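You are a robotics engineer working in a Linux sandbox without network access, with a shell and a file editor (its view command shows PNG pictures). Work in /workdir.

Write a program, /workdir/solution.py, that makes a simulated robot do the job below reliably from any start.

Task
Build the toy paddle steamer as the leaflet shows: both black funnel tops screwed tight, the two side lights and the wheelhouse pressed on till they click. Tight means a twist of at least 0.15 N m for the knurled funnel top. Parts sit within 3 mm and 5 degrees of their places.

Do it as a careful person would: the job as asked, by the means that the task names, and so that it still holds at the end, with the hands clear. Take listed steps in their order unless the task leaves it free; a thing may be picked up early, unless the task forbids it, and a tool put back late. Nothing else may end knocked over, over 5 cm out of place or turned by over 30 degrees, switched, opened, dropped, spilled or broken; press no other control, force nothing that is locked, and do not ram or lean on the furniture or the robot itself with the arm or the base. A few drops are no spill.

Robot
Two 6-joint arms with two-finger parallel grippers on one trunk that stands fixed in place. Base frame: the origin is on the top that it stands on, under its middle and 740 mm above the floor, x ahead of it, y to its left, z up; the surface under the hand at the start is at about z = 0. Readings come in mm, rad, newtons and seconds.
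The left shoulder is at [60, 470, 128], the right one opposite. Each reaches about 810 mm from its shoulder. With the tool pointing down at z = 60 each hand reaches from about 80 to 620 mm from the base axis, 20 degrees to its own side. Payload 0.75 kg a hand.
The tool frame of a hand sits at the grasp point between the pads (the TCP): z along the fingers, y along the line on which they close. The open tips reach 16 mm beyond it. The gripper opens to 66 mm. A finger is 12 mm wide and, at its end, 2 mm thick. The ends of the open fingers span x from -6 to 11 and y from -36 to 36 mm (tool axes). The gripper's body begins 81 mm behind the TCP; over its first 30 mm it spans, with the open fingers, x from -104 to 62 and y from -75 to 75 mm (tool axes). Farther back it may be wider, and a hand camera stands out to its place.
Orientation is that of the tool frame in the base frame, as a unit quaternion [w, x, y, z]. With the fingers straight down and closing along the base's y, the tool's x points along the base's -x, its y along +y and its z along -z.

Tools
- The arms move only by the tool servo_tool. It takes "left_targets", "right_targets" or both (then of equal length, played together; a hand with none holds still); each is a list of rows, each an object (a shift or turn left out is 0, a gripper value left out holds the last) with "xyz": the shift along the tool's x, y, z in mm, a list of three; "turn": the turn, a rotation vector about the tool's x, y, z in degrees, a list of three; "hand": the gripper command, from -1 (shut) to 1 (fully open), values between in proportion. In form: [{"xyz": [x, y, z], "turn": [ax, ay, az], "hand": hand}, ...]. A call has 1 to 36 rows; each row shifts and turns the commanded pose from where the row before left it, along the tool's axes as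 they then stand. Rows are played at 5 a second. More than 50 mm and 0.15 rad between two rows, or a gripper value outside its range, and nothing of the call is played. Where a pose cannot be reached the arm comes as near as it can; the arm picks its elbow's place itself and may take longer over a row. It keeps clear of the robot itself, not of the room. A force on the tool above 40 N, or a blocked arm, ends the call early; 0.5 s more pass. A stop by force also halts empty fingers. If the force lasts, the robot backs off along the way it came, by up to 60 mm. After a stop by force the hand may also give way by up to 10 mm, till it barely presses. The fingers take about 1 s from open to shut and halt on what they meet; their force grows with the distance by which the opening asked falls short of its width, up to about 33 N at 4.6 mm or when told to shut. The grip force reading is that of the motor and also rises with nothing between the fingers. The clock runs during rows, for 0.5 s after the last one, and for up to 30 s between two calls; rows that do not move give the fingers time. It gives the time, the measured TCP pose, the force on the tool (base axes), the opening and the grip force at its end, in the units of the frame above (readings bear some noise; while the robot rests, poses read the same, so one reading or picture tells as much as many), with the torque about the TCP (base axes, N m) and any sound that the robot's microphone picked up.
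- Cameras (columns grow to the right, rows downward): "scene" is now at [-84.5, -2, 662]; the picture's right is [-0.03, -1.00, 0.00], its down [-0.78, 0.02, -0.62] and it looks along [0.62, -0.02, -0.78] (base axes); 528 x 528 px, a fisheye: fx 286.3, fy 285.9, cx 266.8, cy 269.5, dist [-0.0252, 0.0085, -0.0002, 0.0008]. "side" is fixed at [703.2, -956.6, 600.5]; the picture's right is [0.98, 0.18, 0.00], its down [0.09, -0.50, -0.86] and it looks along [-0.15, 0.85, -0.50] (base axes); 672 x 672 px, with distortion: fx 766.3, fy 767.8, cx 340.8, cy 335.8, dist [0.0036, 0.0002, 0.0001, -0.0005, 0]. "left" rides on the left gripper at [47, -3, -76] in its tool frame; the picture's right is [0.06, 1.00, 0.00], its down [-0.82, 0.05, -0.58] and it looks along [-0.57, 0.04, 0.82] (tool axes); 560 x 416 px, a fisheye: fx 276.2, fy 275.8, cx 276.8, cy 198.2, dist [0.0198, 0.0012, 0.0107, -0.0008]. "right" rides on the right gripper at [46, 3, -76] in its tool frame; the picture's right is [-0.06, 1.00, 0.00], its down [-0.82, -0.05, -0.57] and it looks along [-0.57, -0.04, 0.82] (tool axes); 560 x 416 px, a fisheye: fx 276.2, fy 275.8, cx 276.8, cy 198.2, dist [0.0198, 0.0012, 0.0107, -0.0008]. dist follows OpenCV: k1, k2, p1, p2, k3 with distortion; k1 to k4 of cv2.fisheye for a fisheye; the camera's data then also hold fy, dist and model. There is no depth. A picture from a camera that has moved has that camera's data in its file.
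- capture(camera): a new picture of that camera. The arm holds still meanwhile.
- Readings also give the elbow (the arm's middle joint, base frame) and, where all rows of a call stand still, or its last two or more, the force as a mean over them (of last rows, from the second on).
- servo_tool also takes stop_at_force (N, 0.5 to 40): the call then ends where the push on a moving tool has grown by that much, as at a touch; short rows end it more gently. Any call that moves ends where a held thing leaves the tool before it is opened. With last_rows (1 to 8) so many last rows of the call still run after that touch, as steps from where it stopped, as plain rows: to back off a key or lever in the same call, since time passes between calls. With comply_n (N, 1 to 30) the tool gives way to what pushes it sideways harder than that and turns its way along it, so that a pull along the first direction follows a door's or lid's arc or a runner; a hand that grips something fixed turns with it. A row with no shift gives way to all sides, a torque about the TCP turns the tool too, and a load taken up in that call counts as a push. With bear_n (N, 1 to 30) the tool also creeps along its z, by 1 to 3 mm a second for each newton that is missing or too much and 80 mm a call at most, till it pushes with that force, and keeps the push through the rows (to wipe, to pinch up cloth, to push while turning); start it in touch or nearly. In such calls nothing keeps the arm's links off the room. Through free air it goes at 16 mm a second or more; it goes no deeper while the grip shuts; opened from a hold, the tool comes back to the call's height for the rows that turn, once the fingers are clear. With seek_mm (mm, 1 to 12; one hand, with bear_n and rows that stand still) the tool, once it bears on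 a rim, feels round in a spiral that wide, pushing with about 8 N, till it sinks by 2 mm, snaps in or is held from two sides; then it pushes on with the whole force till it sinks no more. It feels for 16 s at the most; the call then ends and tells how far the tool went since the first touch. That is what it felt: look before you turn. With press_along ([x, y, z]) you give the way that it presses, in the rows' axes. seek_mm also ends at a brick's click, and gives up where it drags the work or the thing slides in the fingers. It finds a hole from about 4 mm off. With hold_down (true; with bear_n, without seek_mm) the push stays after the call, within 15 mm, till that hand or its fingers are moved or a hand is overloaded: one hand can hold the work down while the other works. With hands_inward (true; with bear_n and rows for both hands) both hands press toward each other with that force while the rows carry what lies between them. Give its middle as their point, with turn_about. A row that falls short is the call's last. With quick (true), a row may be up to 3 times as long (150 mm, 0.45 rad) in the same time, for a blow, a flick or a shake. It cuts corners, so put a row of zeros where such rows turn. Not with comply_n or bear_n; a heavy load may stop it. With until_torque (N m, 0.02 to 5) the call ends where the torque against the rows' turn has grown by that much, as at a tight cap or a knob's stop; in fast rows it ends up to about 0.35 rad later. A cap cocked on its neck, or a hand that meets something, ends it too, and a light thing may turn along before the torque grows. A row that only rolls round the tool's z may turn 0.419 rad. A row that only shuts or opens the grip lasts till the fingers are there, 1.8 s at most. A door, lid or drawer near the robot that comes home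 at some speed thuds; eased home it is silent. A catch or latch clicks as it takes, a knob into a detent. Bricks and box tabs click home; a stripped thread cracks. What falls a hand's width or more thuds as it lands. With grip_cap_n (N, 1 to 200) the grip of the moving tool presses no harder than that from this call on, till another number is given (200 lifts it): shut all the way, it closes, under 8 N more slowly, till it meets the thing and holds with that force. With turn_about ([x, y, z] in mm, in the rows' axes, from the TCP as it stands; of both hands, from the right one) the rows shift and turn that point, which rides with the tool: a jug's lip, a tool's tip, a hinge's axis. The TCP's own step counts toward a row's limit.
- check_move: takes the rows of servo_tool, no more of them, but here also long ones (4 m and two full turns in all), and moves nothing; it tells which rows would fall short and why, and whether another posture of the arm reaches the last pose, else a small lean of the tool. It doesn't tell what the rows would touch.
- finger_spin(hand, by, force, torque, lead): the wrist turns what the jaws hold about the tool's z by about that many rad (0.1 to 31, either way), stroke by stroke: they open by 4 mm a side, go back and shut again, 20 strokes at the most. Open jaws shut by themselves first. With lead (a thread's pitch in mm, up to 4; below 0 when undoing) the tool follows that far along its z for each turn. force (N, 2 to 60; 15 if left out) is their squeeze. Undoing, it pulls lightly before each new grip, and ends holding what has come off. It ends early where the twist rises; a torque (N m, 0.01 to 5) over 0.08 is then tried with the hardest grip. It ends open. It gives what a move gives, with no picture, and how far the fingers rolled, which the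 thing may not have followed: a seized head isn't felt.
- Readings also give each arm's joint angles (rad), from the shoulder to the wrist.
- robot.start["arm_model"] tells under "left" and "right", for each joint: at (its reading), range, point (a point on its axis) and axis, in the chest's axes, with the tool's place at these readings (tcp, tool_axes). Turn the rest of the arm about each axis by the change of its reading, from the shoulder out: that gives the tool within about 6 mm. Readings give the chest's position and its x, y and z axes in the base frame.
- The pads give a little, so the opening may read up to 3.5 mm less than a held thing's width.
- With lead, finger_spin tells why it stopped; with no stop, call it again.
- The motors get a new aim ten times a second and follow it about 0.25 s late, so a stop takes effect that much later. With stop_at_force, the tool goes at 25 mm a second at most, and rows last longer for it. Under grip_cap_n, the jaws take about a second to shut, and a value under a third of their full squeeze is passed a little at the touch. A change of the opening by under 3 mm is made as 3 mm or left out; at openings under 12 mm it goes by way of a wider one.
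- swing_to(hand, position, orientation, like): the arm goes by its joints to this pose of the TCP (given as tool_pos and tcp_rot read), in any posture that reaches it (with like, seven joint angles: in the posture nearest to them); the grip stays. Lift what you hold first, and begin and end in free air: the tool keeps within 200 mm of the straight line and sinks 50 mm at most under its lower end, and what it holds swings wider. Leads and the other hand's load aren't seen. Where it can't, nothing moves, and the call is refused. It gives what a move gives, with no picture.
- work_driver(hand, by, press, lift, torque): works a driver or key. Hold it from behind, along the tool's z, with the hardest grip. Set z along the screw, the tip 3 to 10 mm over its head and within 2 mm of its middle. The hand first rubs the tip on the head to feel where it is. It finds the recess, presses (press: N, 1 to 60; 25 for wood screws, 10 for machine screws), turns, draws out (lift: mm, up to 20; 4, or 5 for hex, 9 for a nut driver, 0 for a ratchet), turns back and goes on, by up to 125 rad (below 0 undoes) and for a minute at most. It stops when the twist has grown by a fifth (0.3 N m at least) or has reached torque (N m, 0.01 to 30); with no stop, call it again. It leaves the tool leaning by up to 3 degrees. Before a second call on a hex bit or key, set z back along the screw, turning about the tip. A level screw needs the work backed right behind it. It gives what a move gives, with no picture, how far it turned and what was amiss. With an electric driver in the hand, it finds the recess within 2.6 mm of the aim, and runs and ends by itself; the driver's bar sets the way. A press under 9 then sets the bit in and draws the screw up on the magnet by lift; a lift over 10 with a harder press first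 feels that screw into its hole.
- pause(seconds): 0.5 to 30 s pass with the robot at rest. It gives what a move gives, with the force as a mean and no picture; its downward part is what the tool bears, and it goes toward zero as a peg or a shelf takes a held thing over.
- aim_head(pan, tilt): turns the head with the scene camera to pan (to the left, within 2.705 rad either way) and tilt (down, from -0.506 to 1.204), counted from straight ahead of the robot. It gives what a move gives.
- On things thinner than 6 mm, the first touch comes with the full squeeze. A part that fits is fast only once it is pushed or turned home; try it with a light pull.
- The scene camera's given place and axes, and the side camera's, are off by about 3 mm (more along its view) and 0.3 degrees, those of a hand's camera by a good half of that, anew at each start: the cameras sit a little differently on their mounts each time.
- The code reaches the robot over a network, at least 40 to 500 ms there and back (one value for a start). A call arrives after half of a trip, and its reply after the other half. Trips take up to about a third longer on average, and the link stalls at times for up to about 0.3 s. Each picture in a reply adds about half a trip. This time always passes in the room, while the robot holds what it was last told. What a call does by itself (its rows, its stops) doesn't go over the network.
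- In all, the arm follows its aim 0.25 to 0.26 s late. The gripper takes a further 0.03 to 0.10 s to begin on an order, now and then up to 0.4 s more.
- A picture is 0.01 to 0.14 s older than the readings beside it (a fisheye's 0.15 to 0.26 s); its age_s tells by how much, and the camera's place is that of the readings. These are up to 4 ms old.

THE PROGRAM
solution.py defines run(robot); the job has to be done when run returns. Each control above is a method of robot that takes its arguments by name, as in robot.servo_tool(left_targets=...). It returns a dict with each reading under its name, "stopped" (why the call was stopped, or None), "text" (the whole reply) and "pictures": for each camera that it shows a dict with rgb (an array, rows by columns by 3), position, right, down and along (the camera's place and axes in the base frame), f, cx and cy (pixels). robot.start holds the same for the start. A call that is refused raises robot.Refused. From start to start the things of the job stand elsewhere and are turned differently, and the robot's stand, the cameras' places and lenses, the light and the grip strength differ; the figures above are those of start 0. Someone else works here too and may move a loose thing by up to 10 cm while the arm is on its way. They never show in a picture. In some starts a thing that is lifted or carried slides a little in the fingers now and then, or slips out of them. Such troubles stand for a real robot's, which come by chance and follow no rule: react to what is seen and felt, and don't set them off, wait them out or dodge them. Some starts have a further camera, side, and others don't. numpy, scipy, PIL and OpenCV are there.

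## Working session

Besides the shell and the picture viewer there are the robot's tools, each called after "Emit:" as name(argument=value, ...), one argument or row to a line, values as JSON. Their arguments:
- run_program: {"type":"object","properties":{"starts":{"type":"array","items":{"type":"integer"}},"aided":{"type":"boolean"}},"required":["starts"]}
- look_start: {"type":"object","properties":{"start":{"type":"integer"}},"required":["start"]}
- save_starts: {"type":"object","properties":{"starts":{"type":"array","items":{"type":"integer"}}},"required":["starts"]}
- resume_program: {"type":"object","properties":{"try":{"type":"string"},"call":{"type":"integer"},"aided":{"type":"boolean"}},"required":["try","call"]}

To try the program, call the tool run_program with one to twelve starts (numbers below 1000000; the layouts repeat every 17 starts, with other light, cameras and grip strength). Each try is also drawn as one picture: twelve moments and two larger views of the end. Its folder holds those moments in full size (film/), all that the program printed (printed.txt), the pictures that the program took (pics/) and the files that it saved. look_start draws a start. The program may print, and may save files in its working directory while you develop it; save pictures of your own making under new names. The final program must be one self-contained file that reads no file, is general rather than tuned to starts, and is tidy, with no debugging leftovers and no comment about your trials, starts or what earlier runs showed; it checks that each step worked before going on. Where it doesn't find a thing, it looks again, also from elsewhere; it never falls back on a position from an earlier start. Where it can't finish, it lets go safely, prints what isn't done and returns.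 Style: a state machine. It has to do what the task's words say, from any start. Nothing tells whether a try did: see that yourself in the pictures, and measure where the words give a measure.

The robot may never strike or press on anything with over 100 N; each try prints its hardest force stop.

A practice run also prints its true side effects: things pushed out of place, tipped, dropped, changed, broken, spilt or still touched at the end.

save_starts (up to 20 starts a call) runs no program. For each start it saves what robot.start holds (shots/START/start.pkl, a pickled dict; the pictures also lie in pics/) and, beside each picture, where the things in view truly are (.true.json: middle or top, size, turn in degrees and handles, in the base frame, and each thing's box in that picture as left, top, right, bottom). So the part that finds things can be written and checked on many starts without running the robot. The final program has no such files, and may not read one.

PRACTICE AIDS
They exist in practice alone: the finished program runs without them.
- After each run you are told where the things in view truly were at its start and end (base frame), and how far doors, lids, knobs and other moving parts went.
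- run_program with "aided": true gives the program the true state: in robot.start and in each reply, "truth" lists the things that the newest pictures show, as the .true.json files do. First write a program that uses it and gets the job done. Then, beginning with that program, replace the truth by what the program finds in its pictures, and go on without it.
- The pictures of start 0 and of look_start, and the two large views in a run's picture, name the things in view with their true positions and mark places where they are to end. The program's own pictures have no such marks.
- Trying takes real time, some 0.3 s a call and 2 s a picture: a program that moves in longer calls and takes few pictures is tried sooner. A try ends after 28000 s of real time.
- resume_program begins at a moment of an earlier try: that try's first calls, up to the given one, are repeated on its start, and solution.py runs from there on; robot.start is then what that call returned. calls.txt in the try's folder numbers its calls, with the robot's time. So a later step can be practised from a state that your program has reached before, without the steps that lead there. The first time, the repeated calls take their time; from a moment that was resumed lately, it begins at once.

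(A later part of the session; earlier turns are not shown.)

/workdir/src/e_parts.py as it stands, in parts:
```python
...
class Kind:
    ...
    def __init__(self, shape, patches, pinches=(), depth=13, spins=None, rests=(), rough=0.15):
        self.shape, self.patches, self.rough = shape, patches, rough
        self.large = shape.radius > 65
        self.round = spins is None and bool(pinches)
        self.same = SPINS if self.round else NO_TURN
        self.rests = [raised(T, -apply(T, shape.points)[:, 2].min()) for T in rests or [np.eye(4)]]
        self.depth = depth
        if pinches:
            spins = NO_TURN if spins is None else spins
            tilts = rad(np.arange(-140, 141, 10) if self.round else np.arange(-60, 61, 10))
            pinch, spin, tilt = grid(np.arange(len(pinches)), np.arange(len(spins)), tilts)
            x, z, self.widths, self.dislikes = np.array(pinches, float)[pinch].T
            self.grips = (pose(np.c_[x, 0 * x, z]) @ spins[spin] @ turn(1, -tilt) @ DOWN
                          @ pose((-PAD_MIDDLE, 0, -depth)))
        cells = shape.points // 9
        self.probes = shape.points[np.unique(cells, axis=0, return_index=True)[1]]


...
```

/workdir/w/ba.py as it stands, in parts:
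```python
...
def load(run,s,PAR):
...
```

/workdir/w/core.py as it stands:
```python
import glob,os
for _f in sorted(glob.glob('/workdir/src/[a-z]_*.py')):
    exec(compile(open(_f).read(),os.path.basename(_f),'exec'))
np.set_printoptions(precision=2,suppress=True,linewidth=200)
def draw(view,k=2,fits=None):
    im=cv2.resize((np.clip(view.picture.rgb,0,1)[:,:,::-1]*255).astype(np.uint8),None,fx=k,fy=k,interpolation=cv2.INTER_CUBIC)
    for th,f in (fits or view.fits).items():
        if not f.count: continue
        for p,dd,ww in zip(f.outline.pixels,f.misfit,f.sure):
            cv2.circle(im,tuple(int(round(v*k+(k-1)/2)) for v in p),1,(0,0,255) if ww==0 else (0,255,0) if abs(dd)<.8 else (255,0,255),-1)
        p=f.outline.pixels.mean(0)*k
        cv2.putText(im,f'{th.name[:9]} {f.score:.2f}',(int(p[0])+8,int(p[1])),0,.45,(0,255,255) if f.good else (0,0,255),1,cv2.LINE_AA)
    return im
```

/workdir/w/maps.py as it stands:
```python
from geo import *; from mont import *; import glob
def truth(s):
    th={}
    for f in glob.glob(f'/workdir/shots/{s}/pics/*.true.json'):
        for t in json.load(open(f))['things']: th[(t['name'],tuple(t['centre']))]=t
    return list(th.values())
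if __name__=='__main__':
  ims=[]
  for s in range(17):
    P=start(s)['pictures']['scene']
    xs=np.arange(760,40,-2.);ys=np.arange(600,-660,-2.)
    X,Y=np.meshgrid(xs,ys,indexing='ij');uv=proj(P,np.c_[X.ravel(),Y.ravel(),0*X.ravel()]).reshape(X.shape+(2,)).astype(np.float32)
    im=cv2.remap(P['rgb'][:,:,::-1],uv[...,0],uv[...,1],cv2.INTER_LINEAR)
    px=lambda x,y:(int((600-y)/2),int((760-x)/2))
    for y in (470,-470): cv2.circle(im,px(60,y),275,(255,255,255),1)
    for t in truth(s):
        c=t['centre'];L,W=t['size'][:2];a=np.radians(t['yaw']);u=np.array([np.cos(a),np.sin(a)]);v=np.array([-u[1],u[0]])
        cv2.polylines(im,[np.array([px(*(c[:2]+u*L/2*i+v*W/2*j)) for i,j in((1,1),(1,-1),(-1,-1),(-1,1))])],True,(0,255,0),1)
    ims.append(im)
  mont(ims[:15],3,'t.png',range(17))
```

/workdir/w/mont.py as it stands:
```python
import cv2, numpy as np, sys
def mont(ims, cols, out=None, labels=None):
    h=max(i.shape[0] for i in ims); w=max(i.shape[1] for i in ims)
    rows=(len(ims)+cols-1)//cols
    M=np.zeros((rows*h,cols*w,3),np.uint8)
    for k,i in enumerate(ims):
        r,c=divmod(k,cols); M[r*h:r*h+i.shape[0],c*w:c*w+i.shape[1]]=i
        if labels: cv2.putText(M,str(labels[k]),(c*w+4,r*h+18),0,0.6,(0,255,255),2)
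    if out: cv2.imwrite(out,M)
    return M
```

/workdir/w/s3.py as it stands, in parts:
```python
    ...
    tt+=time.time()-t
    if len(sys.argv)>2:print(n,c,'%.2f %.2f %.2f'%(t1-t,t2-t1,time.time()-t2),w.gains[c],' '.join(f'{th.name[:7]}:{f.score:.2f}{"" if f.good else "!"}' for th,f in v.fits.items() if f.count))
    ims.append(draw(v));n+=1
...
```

```bash
cd /workdir/src; sed -i 's/self.large = shape.radius > 65/self.large = bool(shape.radius > 65)/' e_parts.py; cd ../w; for s in 0 3 6 9; do python s3.py $s; done
```

```text
FLIP 14 green light
FLIP 15 cabin
FLIP 16 cabin
fore funnel [ 12.7  -9.3 -12.1] 90.2 90 | ['first bin', 'second bin']
[(3, 'fore funnel'), (9, 'deck'), (16, 'paddle wheel'), (17, 'paddle wheel')] 18.41376543045044
fore top [ 3.9  1.7 -0.4] 0.6 0 | sailor [ 3.6  1.9 -0.2] 0.2 0 | life ring [ 4.1  1.4 -0.6] 0.2 0 | ['first bin', 'second bin']
[] 9.636061906814575
FLIP 1 deck
LOST 8
LOST 10
LOST 12
LOST 14
LOST 17
LOST 18
LOST 19
LOST 21
hull [ 6.5  2.7 -0.3] 0.2 0 | boiler [ 4.4  0.4 -0.3] 0.1 0 | paddle wheel [ 4.1  0.4 -0.3] 90.9 90 | deck [ 4.3 -0.1  0.5] 0.7 1 | cabin [ 4.3  0.3 -0.4] 0.1 0 | roof [4.1 0.4 0.1] 0.5 0 | green light [ 5.5  1.  -0.2] 89.5 90 | red light [ 6.   1.6 -0.2] 90.0 90 | aft funnel [ 5.5  4.1 -0.5] 0.4 0 | fore funnel [ 5.5  4.5 -0.3] 0.4 0 | aft top [ 6.5  3.3 -0.5] 0.6 0 | fore top [5.3 3.  0.5] 0.9 0 | sailor [ 5.2  2.5 -0.1] 0.3 0 | captain [ 7.4  3.7 -0.7] 0.2 0 | life ring [ 6.2  2.4 -0.8] 0.2 0 | ['first bin', 'second bin']
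[(2, 'paddle wheel'), (4, 'captain'), (4, 'life ring'), (4, 'green light'), (8, 'aft top'), (8, 'life ring'), (8, 'fore top'), (8, 'sailor'), (8, 'red light'), (10, 'hull'), (10, 'aft top'), (10, 'life ring'), (10, 'fore top'), (10, 'wheelhouse'), (10, 'red light'), (10, 'green light'), (12, 'hull'), (12, 'sailor'), (12, 'green light'), (14, 'mast'), (14, 'aft funnel'), (14, 'fore funnel'), (14, 'wheelhouse'), (14, 'captain'), (14, 'life ring'), (14, 'sailor'), (16, 'deck'), (16, 'paddle wheel'), (17, 'hull'), (17, 'deck'), (17, 'cabin'), (17, 'paddle wheel'), (18, 'hull'), (18, 'deck'), (18, 'roof'), (18, 'boiler'), (18, 'sailor'), (19, 'hull'), (19, 'paddle wheel'), (19, 'roof'), (19, 'boiler'), (21, 'hull'), (21, 'fore funnel'), (21, 'aft funnel'), (21, 'wheelhouse'), (21, 'sailor'), (22, 'mast'), (22, 'wheelhouse'), (22, 'sailor'), (22, 'captain'), (23, 'paddle wheel')] 7.064667224884033
FLIP 5 cabin
FLIP 7 cabin
hull [ 4.3  0.5 -0.3] 0.1 0 | boiler [ 4.7  0.6 -0.4] 0.5 0 | paddle wheel [4.7 1.  0.1] 89.6 90 | deck [ 5.3  0.5 -1.3] 13.7 13 | cabin [ 5.2  0.8 -0.2] 0.2 0 | roof [ 5.4  0.4 -0.3] 0.1 0 | green light [ 4.1  0.2 -0.4] 90.1 90 | red light [ 4.2  1.  -0. ] 89.6 90 | ['first bin', 'second bin', 'mast']
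[(5, 'deck'), (7, 'deck'), (10, 'red light'), (12, 'green light'), (16, 'deck'), (17, 'deck'), (17, 'green light'), (18, 'paddle wheel'), (18, 'green light'), (19, 'deck'), (19, 'paddle wheel'), (20, 'fore funnel'), (22, 'sailor')] 8.586040019989014
```

```bash
cd /workdir/w; sed -i 's/if len(sys.argv)>2:print(n,c,/if len(sys.argv)>2 and c=="left":print(n,w.arms[0].q,w.arms[0].joints.offset*1000,np.sqrt(np.diag(w.belief.cov))[w.arms[0].joints.span]*1000,/' s3.py; python s3.py 6 v | cut -c1-260 | head -12; python -c "
import pickle;from mont import mont
I=pickle.load(open('/tmp/ims.pkl','rb'));mont([I[i] for i in (4,6,8,10)],2,'t.png')"
```

```text
0 [-0.39  0.33  1.14 -0.01  1.51 -0.  ] [ 10.82  -6.71   0.24  54.98  13.46 -11.28] [15.18 16.06 22.62 12.08 16.31 15.96] 0.04 0.09 1.74 [0.92 0.9  0.9 ] hull:0.77 small t:0.52 captain:0.76 wheelho:0.71 red lig:0.89 green l:0.76 sailor:0.66 life ri:0.80 aft to
FLIP 1 deck
2 [-0.74  0.25  1.51 -0.    1.4  -0.  ] [ 26.2   34.27 -30.15  45.93   3.57  34.8 ] [12.09 12.4  17.23  5.55 11.94  8.69] 0.03 0.15 0.57 [0.96 0.93 0.9 ] hull:0.75 wheelho:0.64 cabin:0.69 paddle :0.39! captain:0.80 fore to:0.94 boiler:0.23! life ri:0.71 small 
4 [-0.24  0.34  1.41 -0.01  1.4   0.  ] [ 22.01  24.04 -30.19  39.31  17.09  29.13] [11.1  10.82 10.36  4.86  9.11  6.43] 0.02 0.08 0.20 [0.93 0.91 0.91] wheelho:0.65 aft top:0.61 aft fun:0.28! captain:0.02! life ri:0.05! red lig:0.46! green l:0.03! small t:0.
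6 [-0.48  0.59  1.03 -0.01  1.53  0.  ] [ 45.04  47.96 -27.59  25.86   2.13  53.39] [10.74  9.11  8.98  4.5   8.57  5.62] 0.02 0.13 0.02 [1.03 1.   0.99] hull:0.76 wheelho:0.66 aft top:0.93 fore to:0.89 captain:0.75 life ri:0.83 sailor:0.67 red lig:0.79 green 
LOST 8
8 [-0.29  0.57  1.11 -0.01  1.31  0.  ] [ 45.18  47.91 -27.52  25.87   2.08  53.42] [10.71  9.11  8.98  4.5   8.57  5.61] 0.03 0.07 0.00 [0.98 0.97 0.96] aft top:0.00! life ri:0.00! fore to:0.00! sailor:0.00! red lig:0.00! green l:0.00! small t:0.14!
LOST 10
10 [-0.38  0.59  1.06 -0.01  1.33  0.  ] [ 43.58  47.37 -27.39  27.19   3.05  50.94] [10.7   9.09  8.97  4.48  8.56  5.59] 0.02 0.09 0.00 [0.97 0.96 0.96] hull:0.00! aft top:0.05! life ri:0.00! fore to:0.04! wheelho:0.00! sailor:0.00! red lig:0.00! green l:0.0
LOST 12
12 [-0.37  0.78  0.76 -0.01  1.31  0.  ] [ 43.    47.52 -27.56  27.19   3.26  50.9 ] [10.69  9.09  8.97  4.48  8.56  5.59] 0.02 0.07 0.00 [0.97 0.97 0.97] hull:0.00! sailor:0.00! fore to:0.00! green l:0.00! small t:0.02!
LOST 14
```

View /workdir/w/t.png

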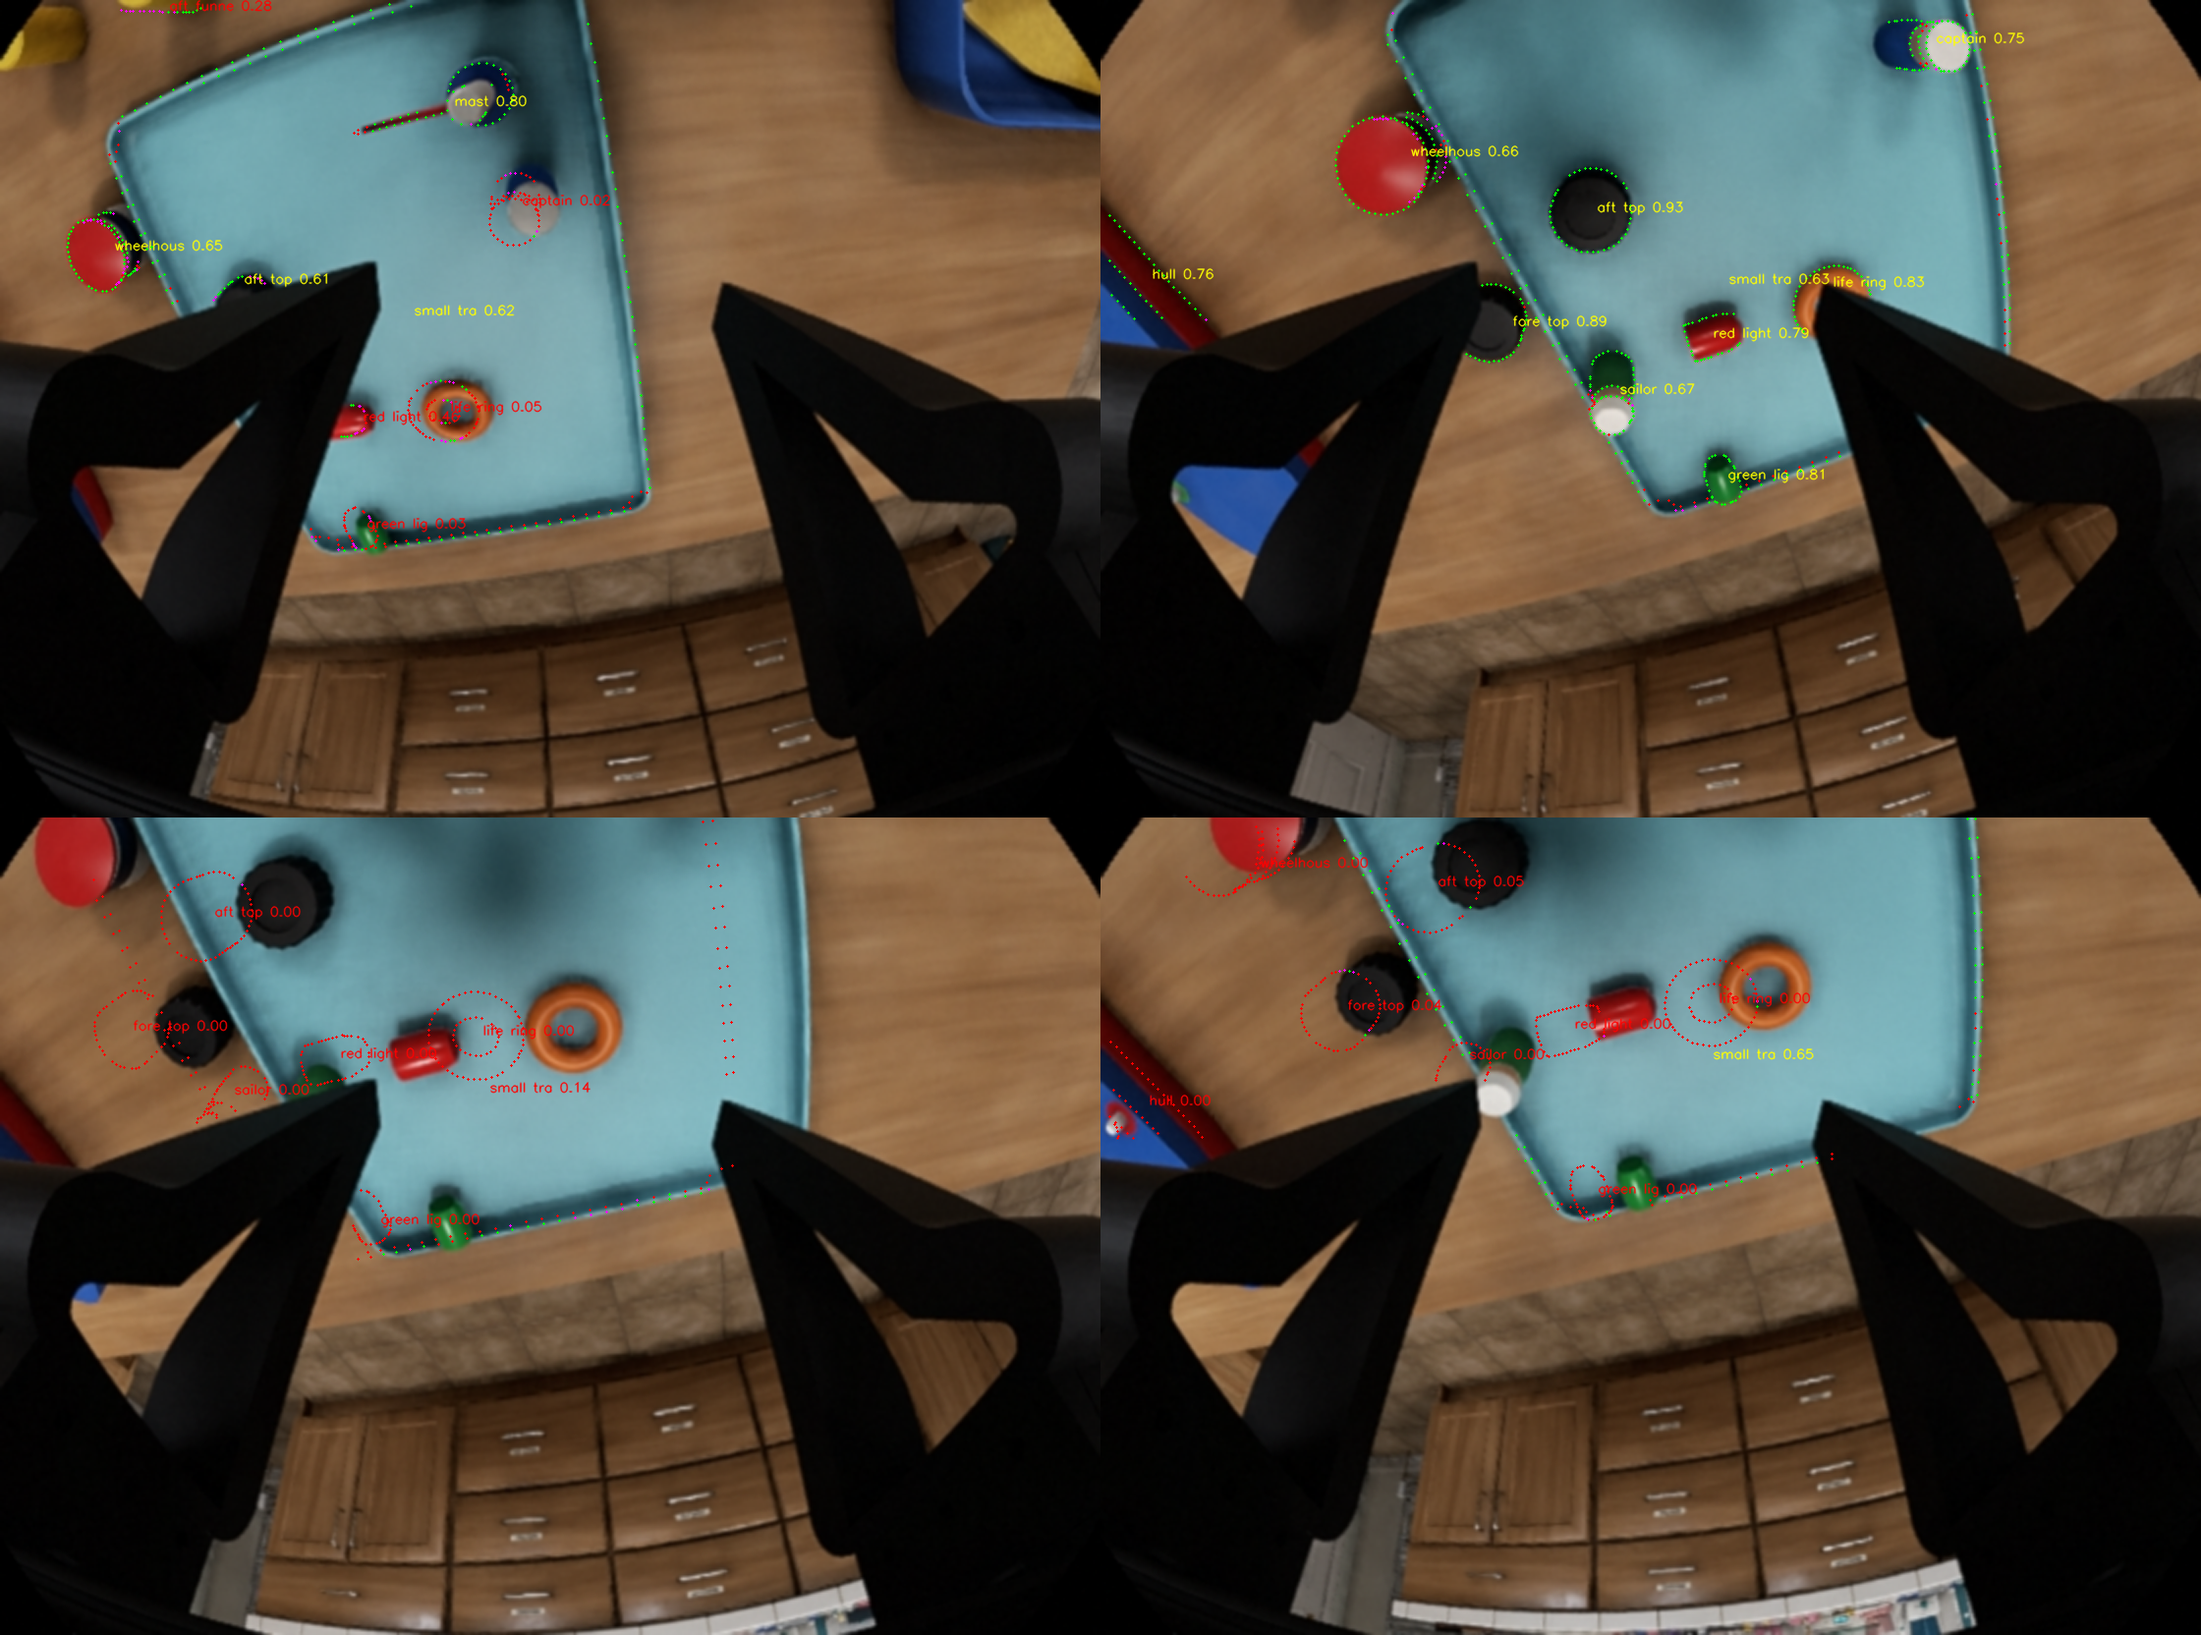

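```bash
cd /workdir; ls; ls src w runs; wc -l src/*.py; cat src/a_math.py src/b_colour.py
```

```text
old
pics
runs
shots
solution.py
src
start0
w
runs:
002_start0
003_start0
004_start0
004_start3
004_start6
004_start9
005_start0
005_start6
006_start0
006_start6

src:
a_math.py
b_colour.py
c_shape.py
d_edges.py
e_parts.py
f_belief.py
g_arm.py
h_see.py
i_world.py

w:
ba.py
ba1.pkl
core.py
e2.py
e3.py
e4.py
e5.py
exlib.py
geo.py
kin0.py
maps.py
mont.py
par.json
plot.py
rect.py
s1.py
s2.py
s3.py
s4.py
s5.py
s6.py
scene_a.png
shapes.py
side_a.png
side_b.png
side_c.png
t.png
t0x.png
t1.py
t10.py
t11.py
t12.py
t13.py
t14.py
t15.py
t16.py
t17.py
t18.py
t2.png
t2.py
t3.py
t4.py
t5.py
t6.py
t6x.png
t7.py
t8.py
t9.py
  115 src/a_math.py
  116 src/b_colour.py
  208 src/c_shape.py
   85 src/d_edges.py
  135 src/e_parts.py
   83 src/f_belief.py
  158 src/g_arm.py
  246 src/h_see.py
   49 src/i_world.py
 1195 total
import cv2
import numpy as np
from scipy.sparse import coo_matrix
from scipy.sparse.csgraph import dijkstra
from scipy.spatial import ConvexHull
from scipy.spatial.transform import Rotation


# ---------------------------------------------------------------------------
# Rigid motions (mm and rad; a pose is a 4 x 4 matrix, a twist is shift + turn)
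# ---------------------------------------------------------------------------

rad = np.radians
UP = np.array([0.0, 0.0, 1.0])


def unit(v):
    return v / np.maximum(np.linalg.norm(v, axis=-1, keepdims=True), 1e-12)


def norm(v):
    return float(np.linalg.norm(v))


def wrap(angle):
    return (angle + np.pi) % (2 * np.pi) - np.pi


def heading(v):
    return np.arctan2(v[..., 1], v[..., 0])


def between(a, b):
    """The angle between unit vectors."""
    return np.arccos(np.clip((a * b).sum(-1), -1, 1))


def rot(vector):
    return Rotation.from_rotvec(vector).as_matrix()


def rotvec(matrix):
    return Rotation.from_matrix(matrix).as_rotvec()


def pose(place=(0, 0, 0), axes=None):
    place = np.asarray(place, float)
    T = np.zeros(place.shape[:-1] + (4, 4))
    T[..., :3, :3] = np.eye(3) if axes is None else axes
    T[..., :3, 3] = place
    T[..., 3, 3] = 1
    return T


def turn(axis, angle):
    """The pose (or poses) turned about axis 0, 1 or 2."""
    T = pose(np.zeros(np.shape(angle) + (3,)))
    i, j = (axis + 1) % 3, (axis + 2) % 3
    T[..., i, i] = T[..., j, j] = np.cos(angle)
    T[..., j, i], T[..., i, j] = np.sin(angle), -np.sin(angle)
    return T


def inverse(T):
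    axes = np.swapaxes(T[..., :3, :3], -1, -2)
    return pose(-(axes @ T[..., :3, 3:])[..., 0], axes)


def apply(T, points):
    return np.asarray(points, float) @ np.swapaxes(T[..., :3, :3], -1, -2) + (
        T[:3, 3] if T.ndim == 2 else T[..., None, :3, 3])


def raised(T, height):
    return pose(np.multiply.outer(height, UP)) @ T


def backed(T, distance):
    """A tool pose drawn back along its fingers."""
    return T @ pose(np.multiply.outer(distance, -UP))


def nudged(T, twist):
    """T shifted, and turned about its own origin, in its parent's axes."""
    return pose(T[:3, 3] + twist[..., :3], rot(twist[..., 3:]) @ T[:3, :3])


def difference(A, B):
    """The twist that nudges B into A."""
    return np.r_[A[:3, 3] - B[:3, 3], rotvec(A[:3, :3] @ B[:3, :3].T)]


def twist_map(origin, axes=np.eye(3)):
    """Takes a twist about origin, given in axes, to one about the base origin."""
    M = np.zeros((6, 6))
    M[:3, :3] = M[3:, 3:] = axes
    M[:3, 3:] = np.cross(origin, axes.T).T
    return M


def aligned(T, axis, direction):
    """T turned the short way until one of its axes has the direction."""
    swing = unit(np.cross(T[:3, axis], direction)) * between(T[:3, axis], direction)
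    return nudged(T, np.r_[0, 0, 0, swing])


def spread(length, spacing):
    """Evenly spaced fractions of a length."""
    count = max(1, int(length / spacing + 0.37))
    return (np.arange(count) + 0.5) / count


def grid(*values):
    """All combinations of the values, as one flat array for each."""
    return [v.ravel() for v in np.meshgrid(*values, indexing="ij")]


# ---------------------------------------------------------------------------
# Colours and pictures
# ---------------------------------------------------------------------------

(ANY, HOLE, UNSEEN, WOOD, TEAL, BLUE, RED, YELLOW, TAN, GREEN, ORANGE,
 WHITE, GREY, PALE, BLACK, SKIN) = range(16)

# For each paint: hue and its leeway (degrees), saturation range, brightness range.
PAINTS = {
    WOOD: (28, 5, 0.30, 0.70, 0.15, 0.85),
    TEAL: (189, 7, 0.20, 0.70, 0.08, 1.00),
    BLUE: (220, 7, 0.30, 1.00, 0.09, 1.00),
    RED: (1, 6, 0.45, 1.00, 0.12, 1.00),
    YELLOW: (44, 8, 0.58, 1.00, 0.15, 1.00),
    TAN: (40, 4, 0.33, 0.62, 0.45, 1.00),
    GREEN: (130, 16, 0.33, 1.00, 0.09, 1.00),
    ORANGE: (24, 5, 0.70, 1.00, 0.50, 1.00),
    WHITE: (0, 180, 0.00, 0.18, 0.35, 1.00),
    GREY: (0, 180, 0.00, 0.28, 0.10, 0.60),
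    PALE: (0, 180, 0.00, 0.25, 0.15, 1.00),
    BLACK: (0, 180, 0.00, 1.00, 0.00, 0.24),
    SKIN: (26, 8, 0.25, 0.60, 0.22, 1.00),
}
USUAL_COLOURS = {WOOD: (0.562, 0.41, 0.275), TEAL: (0.414, 0.60, 0.63)}
TABLE_DEPTH, TABLE_HALF_WIDTH = 700, 780


def on_table(points, margin=0.0):
    x, y = points[..., 0], points[..., 1]
    return (x > margin) & (x < TABLE_DEPTH - margin) & (np.abs(y) < TABLE_HALF_WIDTH - margin)


def camera_pose(data):
    u, _, vt = np.linalg.svd(np.array([data["right"], data["down"], data["along"]], float).T)
    return pose(data["position"], u @ vt)


def paint_matches(rgb, paints):
    """How well each pixel fits each of the paints, from 0 to 1."""
    hue, saturation, value = cv2.split(cv2.cvtColor(rgb, cv2.COLOR_RGB2HSV))
    grain = 0.012 / (value + 0.01)
    hue_blur, saturation_blur = 2 + 60 * grain / (saturation + 0.05), 0.06 + grain
    match = np.zeros((SKIN + 1,) + hue.shape, np.float32)
    for paint in paints:
        middle, leeway, pale, vivid, dark, bright = PAINTS[paint]
        off = (np.maximum(180 - np.abs(np.abs(hue - middle) - 180) - leeway, 0) / hue_blur) ** 2
        off += (np.maximum(np.maximum(pale - saturation, saturation - vivid), 0) / saturation_blur) ** 2
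        off += (np.maximum(dark - value, 0) / (0.2 * dark + 0.001)) ** 2
        if bright < 1:
            off += (np.maximum(value - bright, 0) / 0.07) ** 2
        match[paint] = np.exp(-0.5 * np.minimum(off, 30))
    return match


class Picture:
    """One picture, with its lens and with how well each pixel matches each paint."""

    def __init__(self, data):
        self.raw = cv2.GaussianBlur(data["rgb"].astype(np.float32) / 255, (0, 0), 0.6)
        self.height, self.width = self.raw.shape[:2]
        self.focal = np.array([data["f"], data.get("fy", data["f"])])
        self.centre = np.array([data["cx"], data["cy"]])
        self.dist = np.array(data["dist"], float)
        self.read_pose = camera_pose(data)
        self.rgb = self.match = None

    def balance(self, camera, gain):
        """Sets the gain that gives table and trays their usual colours, and returns it."""
        u, v = grid(np.arange(4, self.width, 6), np.arange(4, self.height, 6))
        rays = self.rays(np.c_[u, v]) @ camera[:3, :3].T
        floor = camera[:3, 3] - rays * (camera[2, 3] / np.minimum(rays[:, 2:], -1e-6))
        samples = self.raw[v, u][on_table(floor, 20) & (self.raw[v, u].max(1) < 0.98)]
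        for _ in range(3 if len(samples) else 0):
            match = paint_matches(samples[None] * np.float32(gain), USUAL_COLOURS)[:, 0]
            ratios = np.vstack([np.log(usual / (samples[match[paint] > 0.2] + 0.005))
                                for paint, usual in USUAL_COLOURS.items()])
            if len(ratios) > 150:
                gain = np.exp(np.median(ratios - ratios[:, 1:2], 0) + np.median(ratios[:, 1]))
        self.rgb = self.raw * np.float32(gain)
        self.match = paint_matches(self.rgb, PAINTS)
        return gain

    def bend(self, angle):
        square = angle * angle
        k = self.dist
        return angle * (1 + square * (k[0] + square * (k[1] + square * (k[2] + square * k[3]))))

    def project(self, points):
        """Pixels of points given in the camera's frame."""
        radius = np.maximum(np.hypot(points[..., 0], points[..., 1]), 1e-9)
        scale = self.bend(np.minimum(np.arctan2(radius, points[..., 2]), 1.6)) / radius
        return points[..., :2] * scale[..., None] * self.focal + self.centre

    def rays(self, pixels):
        """Unit rays through pixels, in the camera's frame."""
        flat = (np.asarray(pixels, float) - self.centre) / self.focal
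        bent = np.maximum(np.linalg.norm(flat, axis=-1, keepdims=True), 1e-9)
        angles = np.linspace(0, 1.6, 400)
        angle = np.interp(bent, self.bend(angles), angles)
        return np.concatenate([flat / bent * np.sin(angle), np.cos(angle)], -1)

    def inside(self, pixels, margin=4):
        u, v = pixels[..., 0], pixels[..., 1]
        return ((u > margin) & (v > margin) & (u < self.width - 1 - margin) & (v < self.height - 1 - margin)
                & (np.linalg.norm((pixels - self.centre) / self.focal, axis=-1) < 1.05))

    def matches(self, paint, pixels):
        u = np.clip(np.rint(pixels[..., 0]).astype(int), 0, self.width - 1)
        v = np.clip(np.rint(pixels[..., 1]).astype(int), 0, self.height - 1)
        return self.match[paint, v, u]

    def colours(self, pixels):
        pixels = pixels.astype(np.float32)
        return cv2.remap(self.rgb, pixels[..., 0], pixels[..., 1], cv2.INTER_CUBIC, borderMode=cv2.BORDER_REPLICATE)
```

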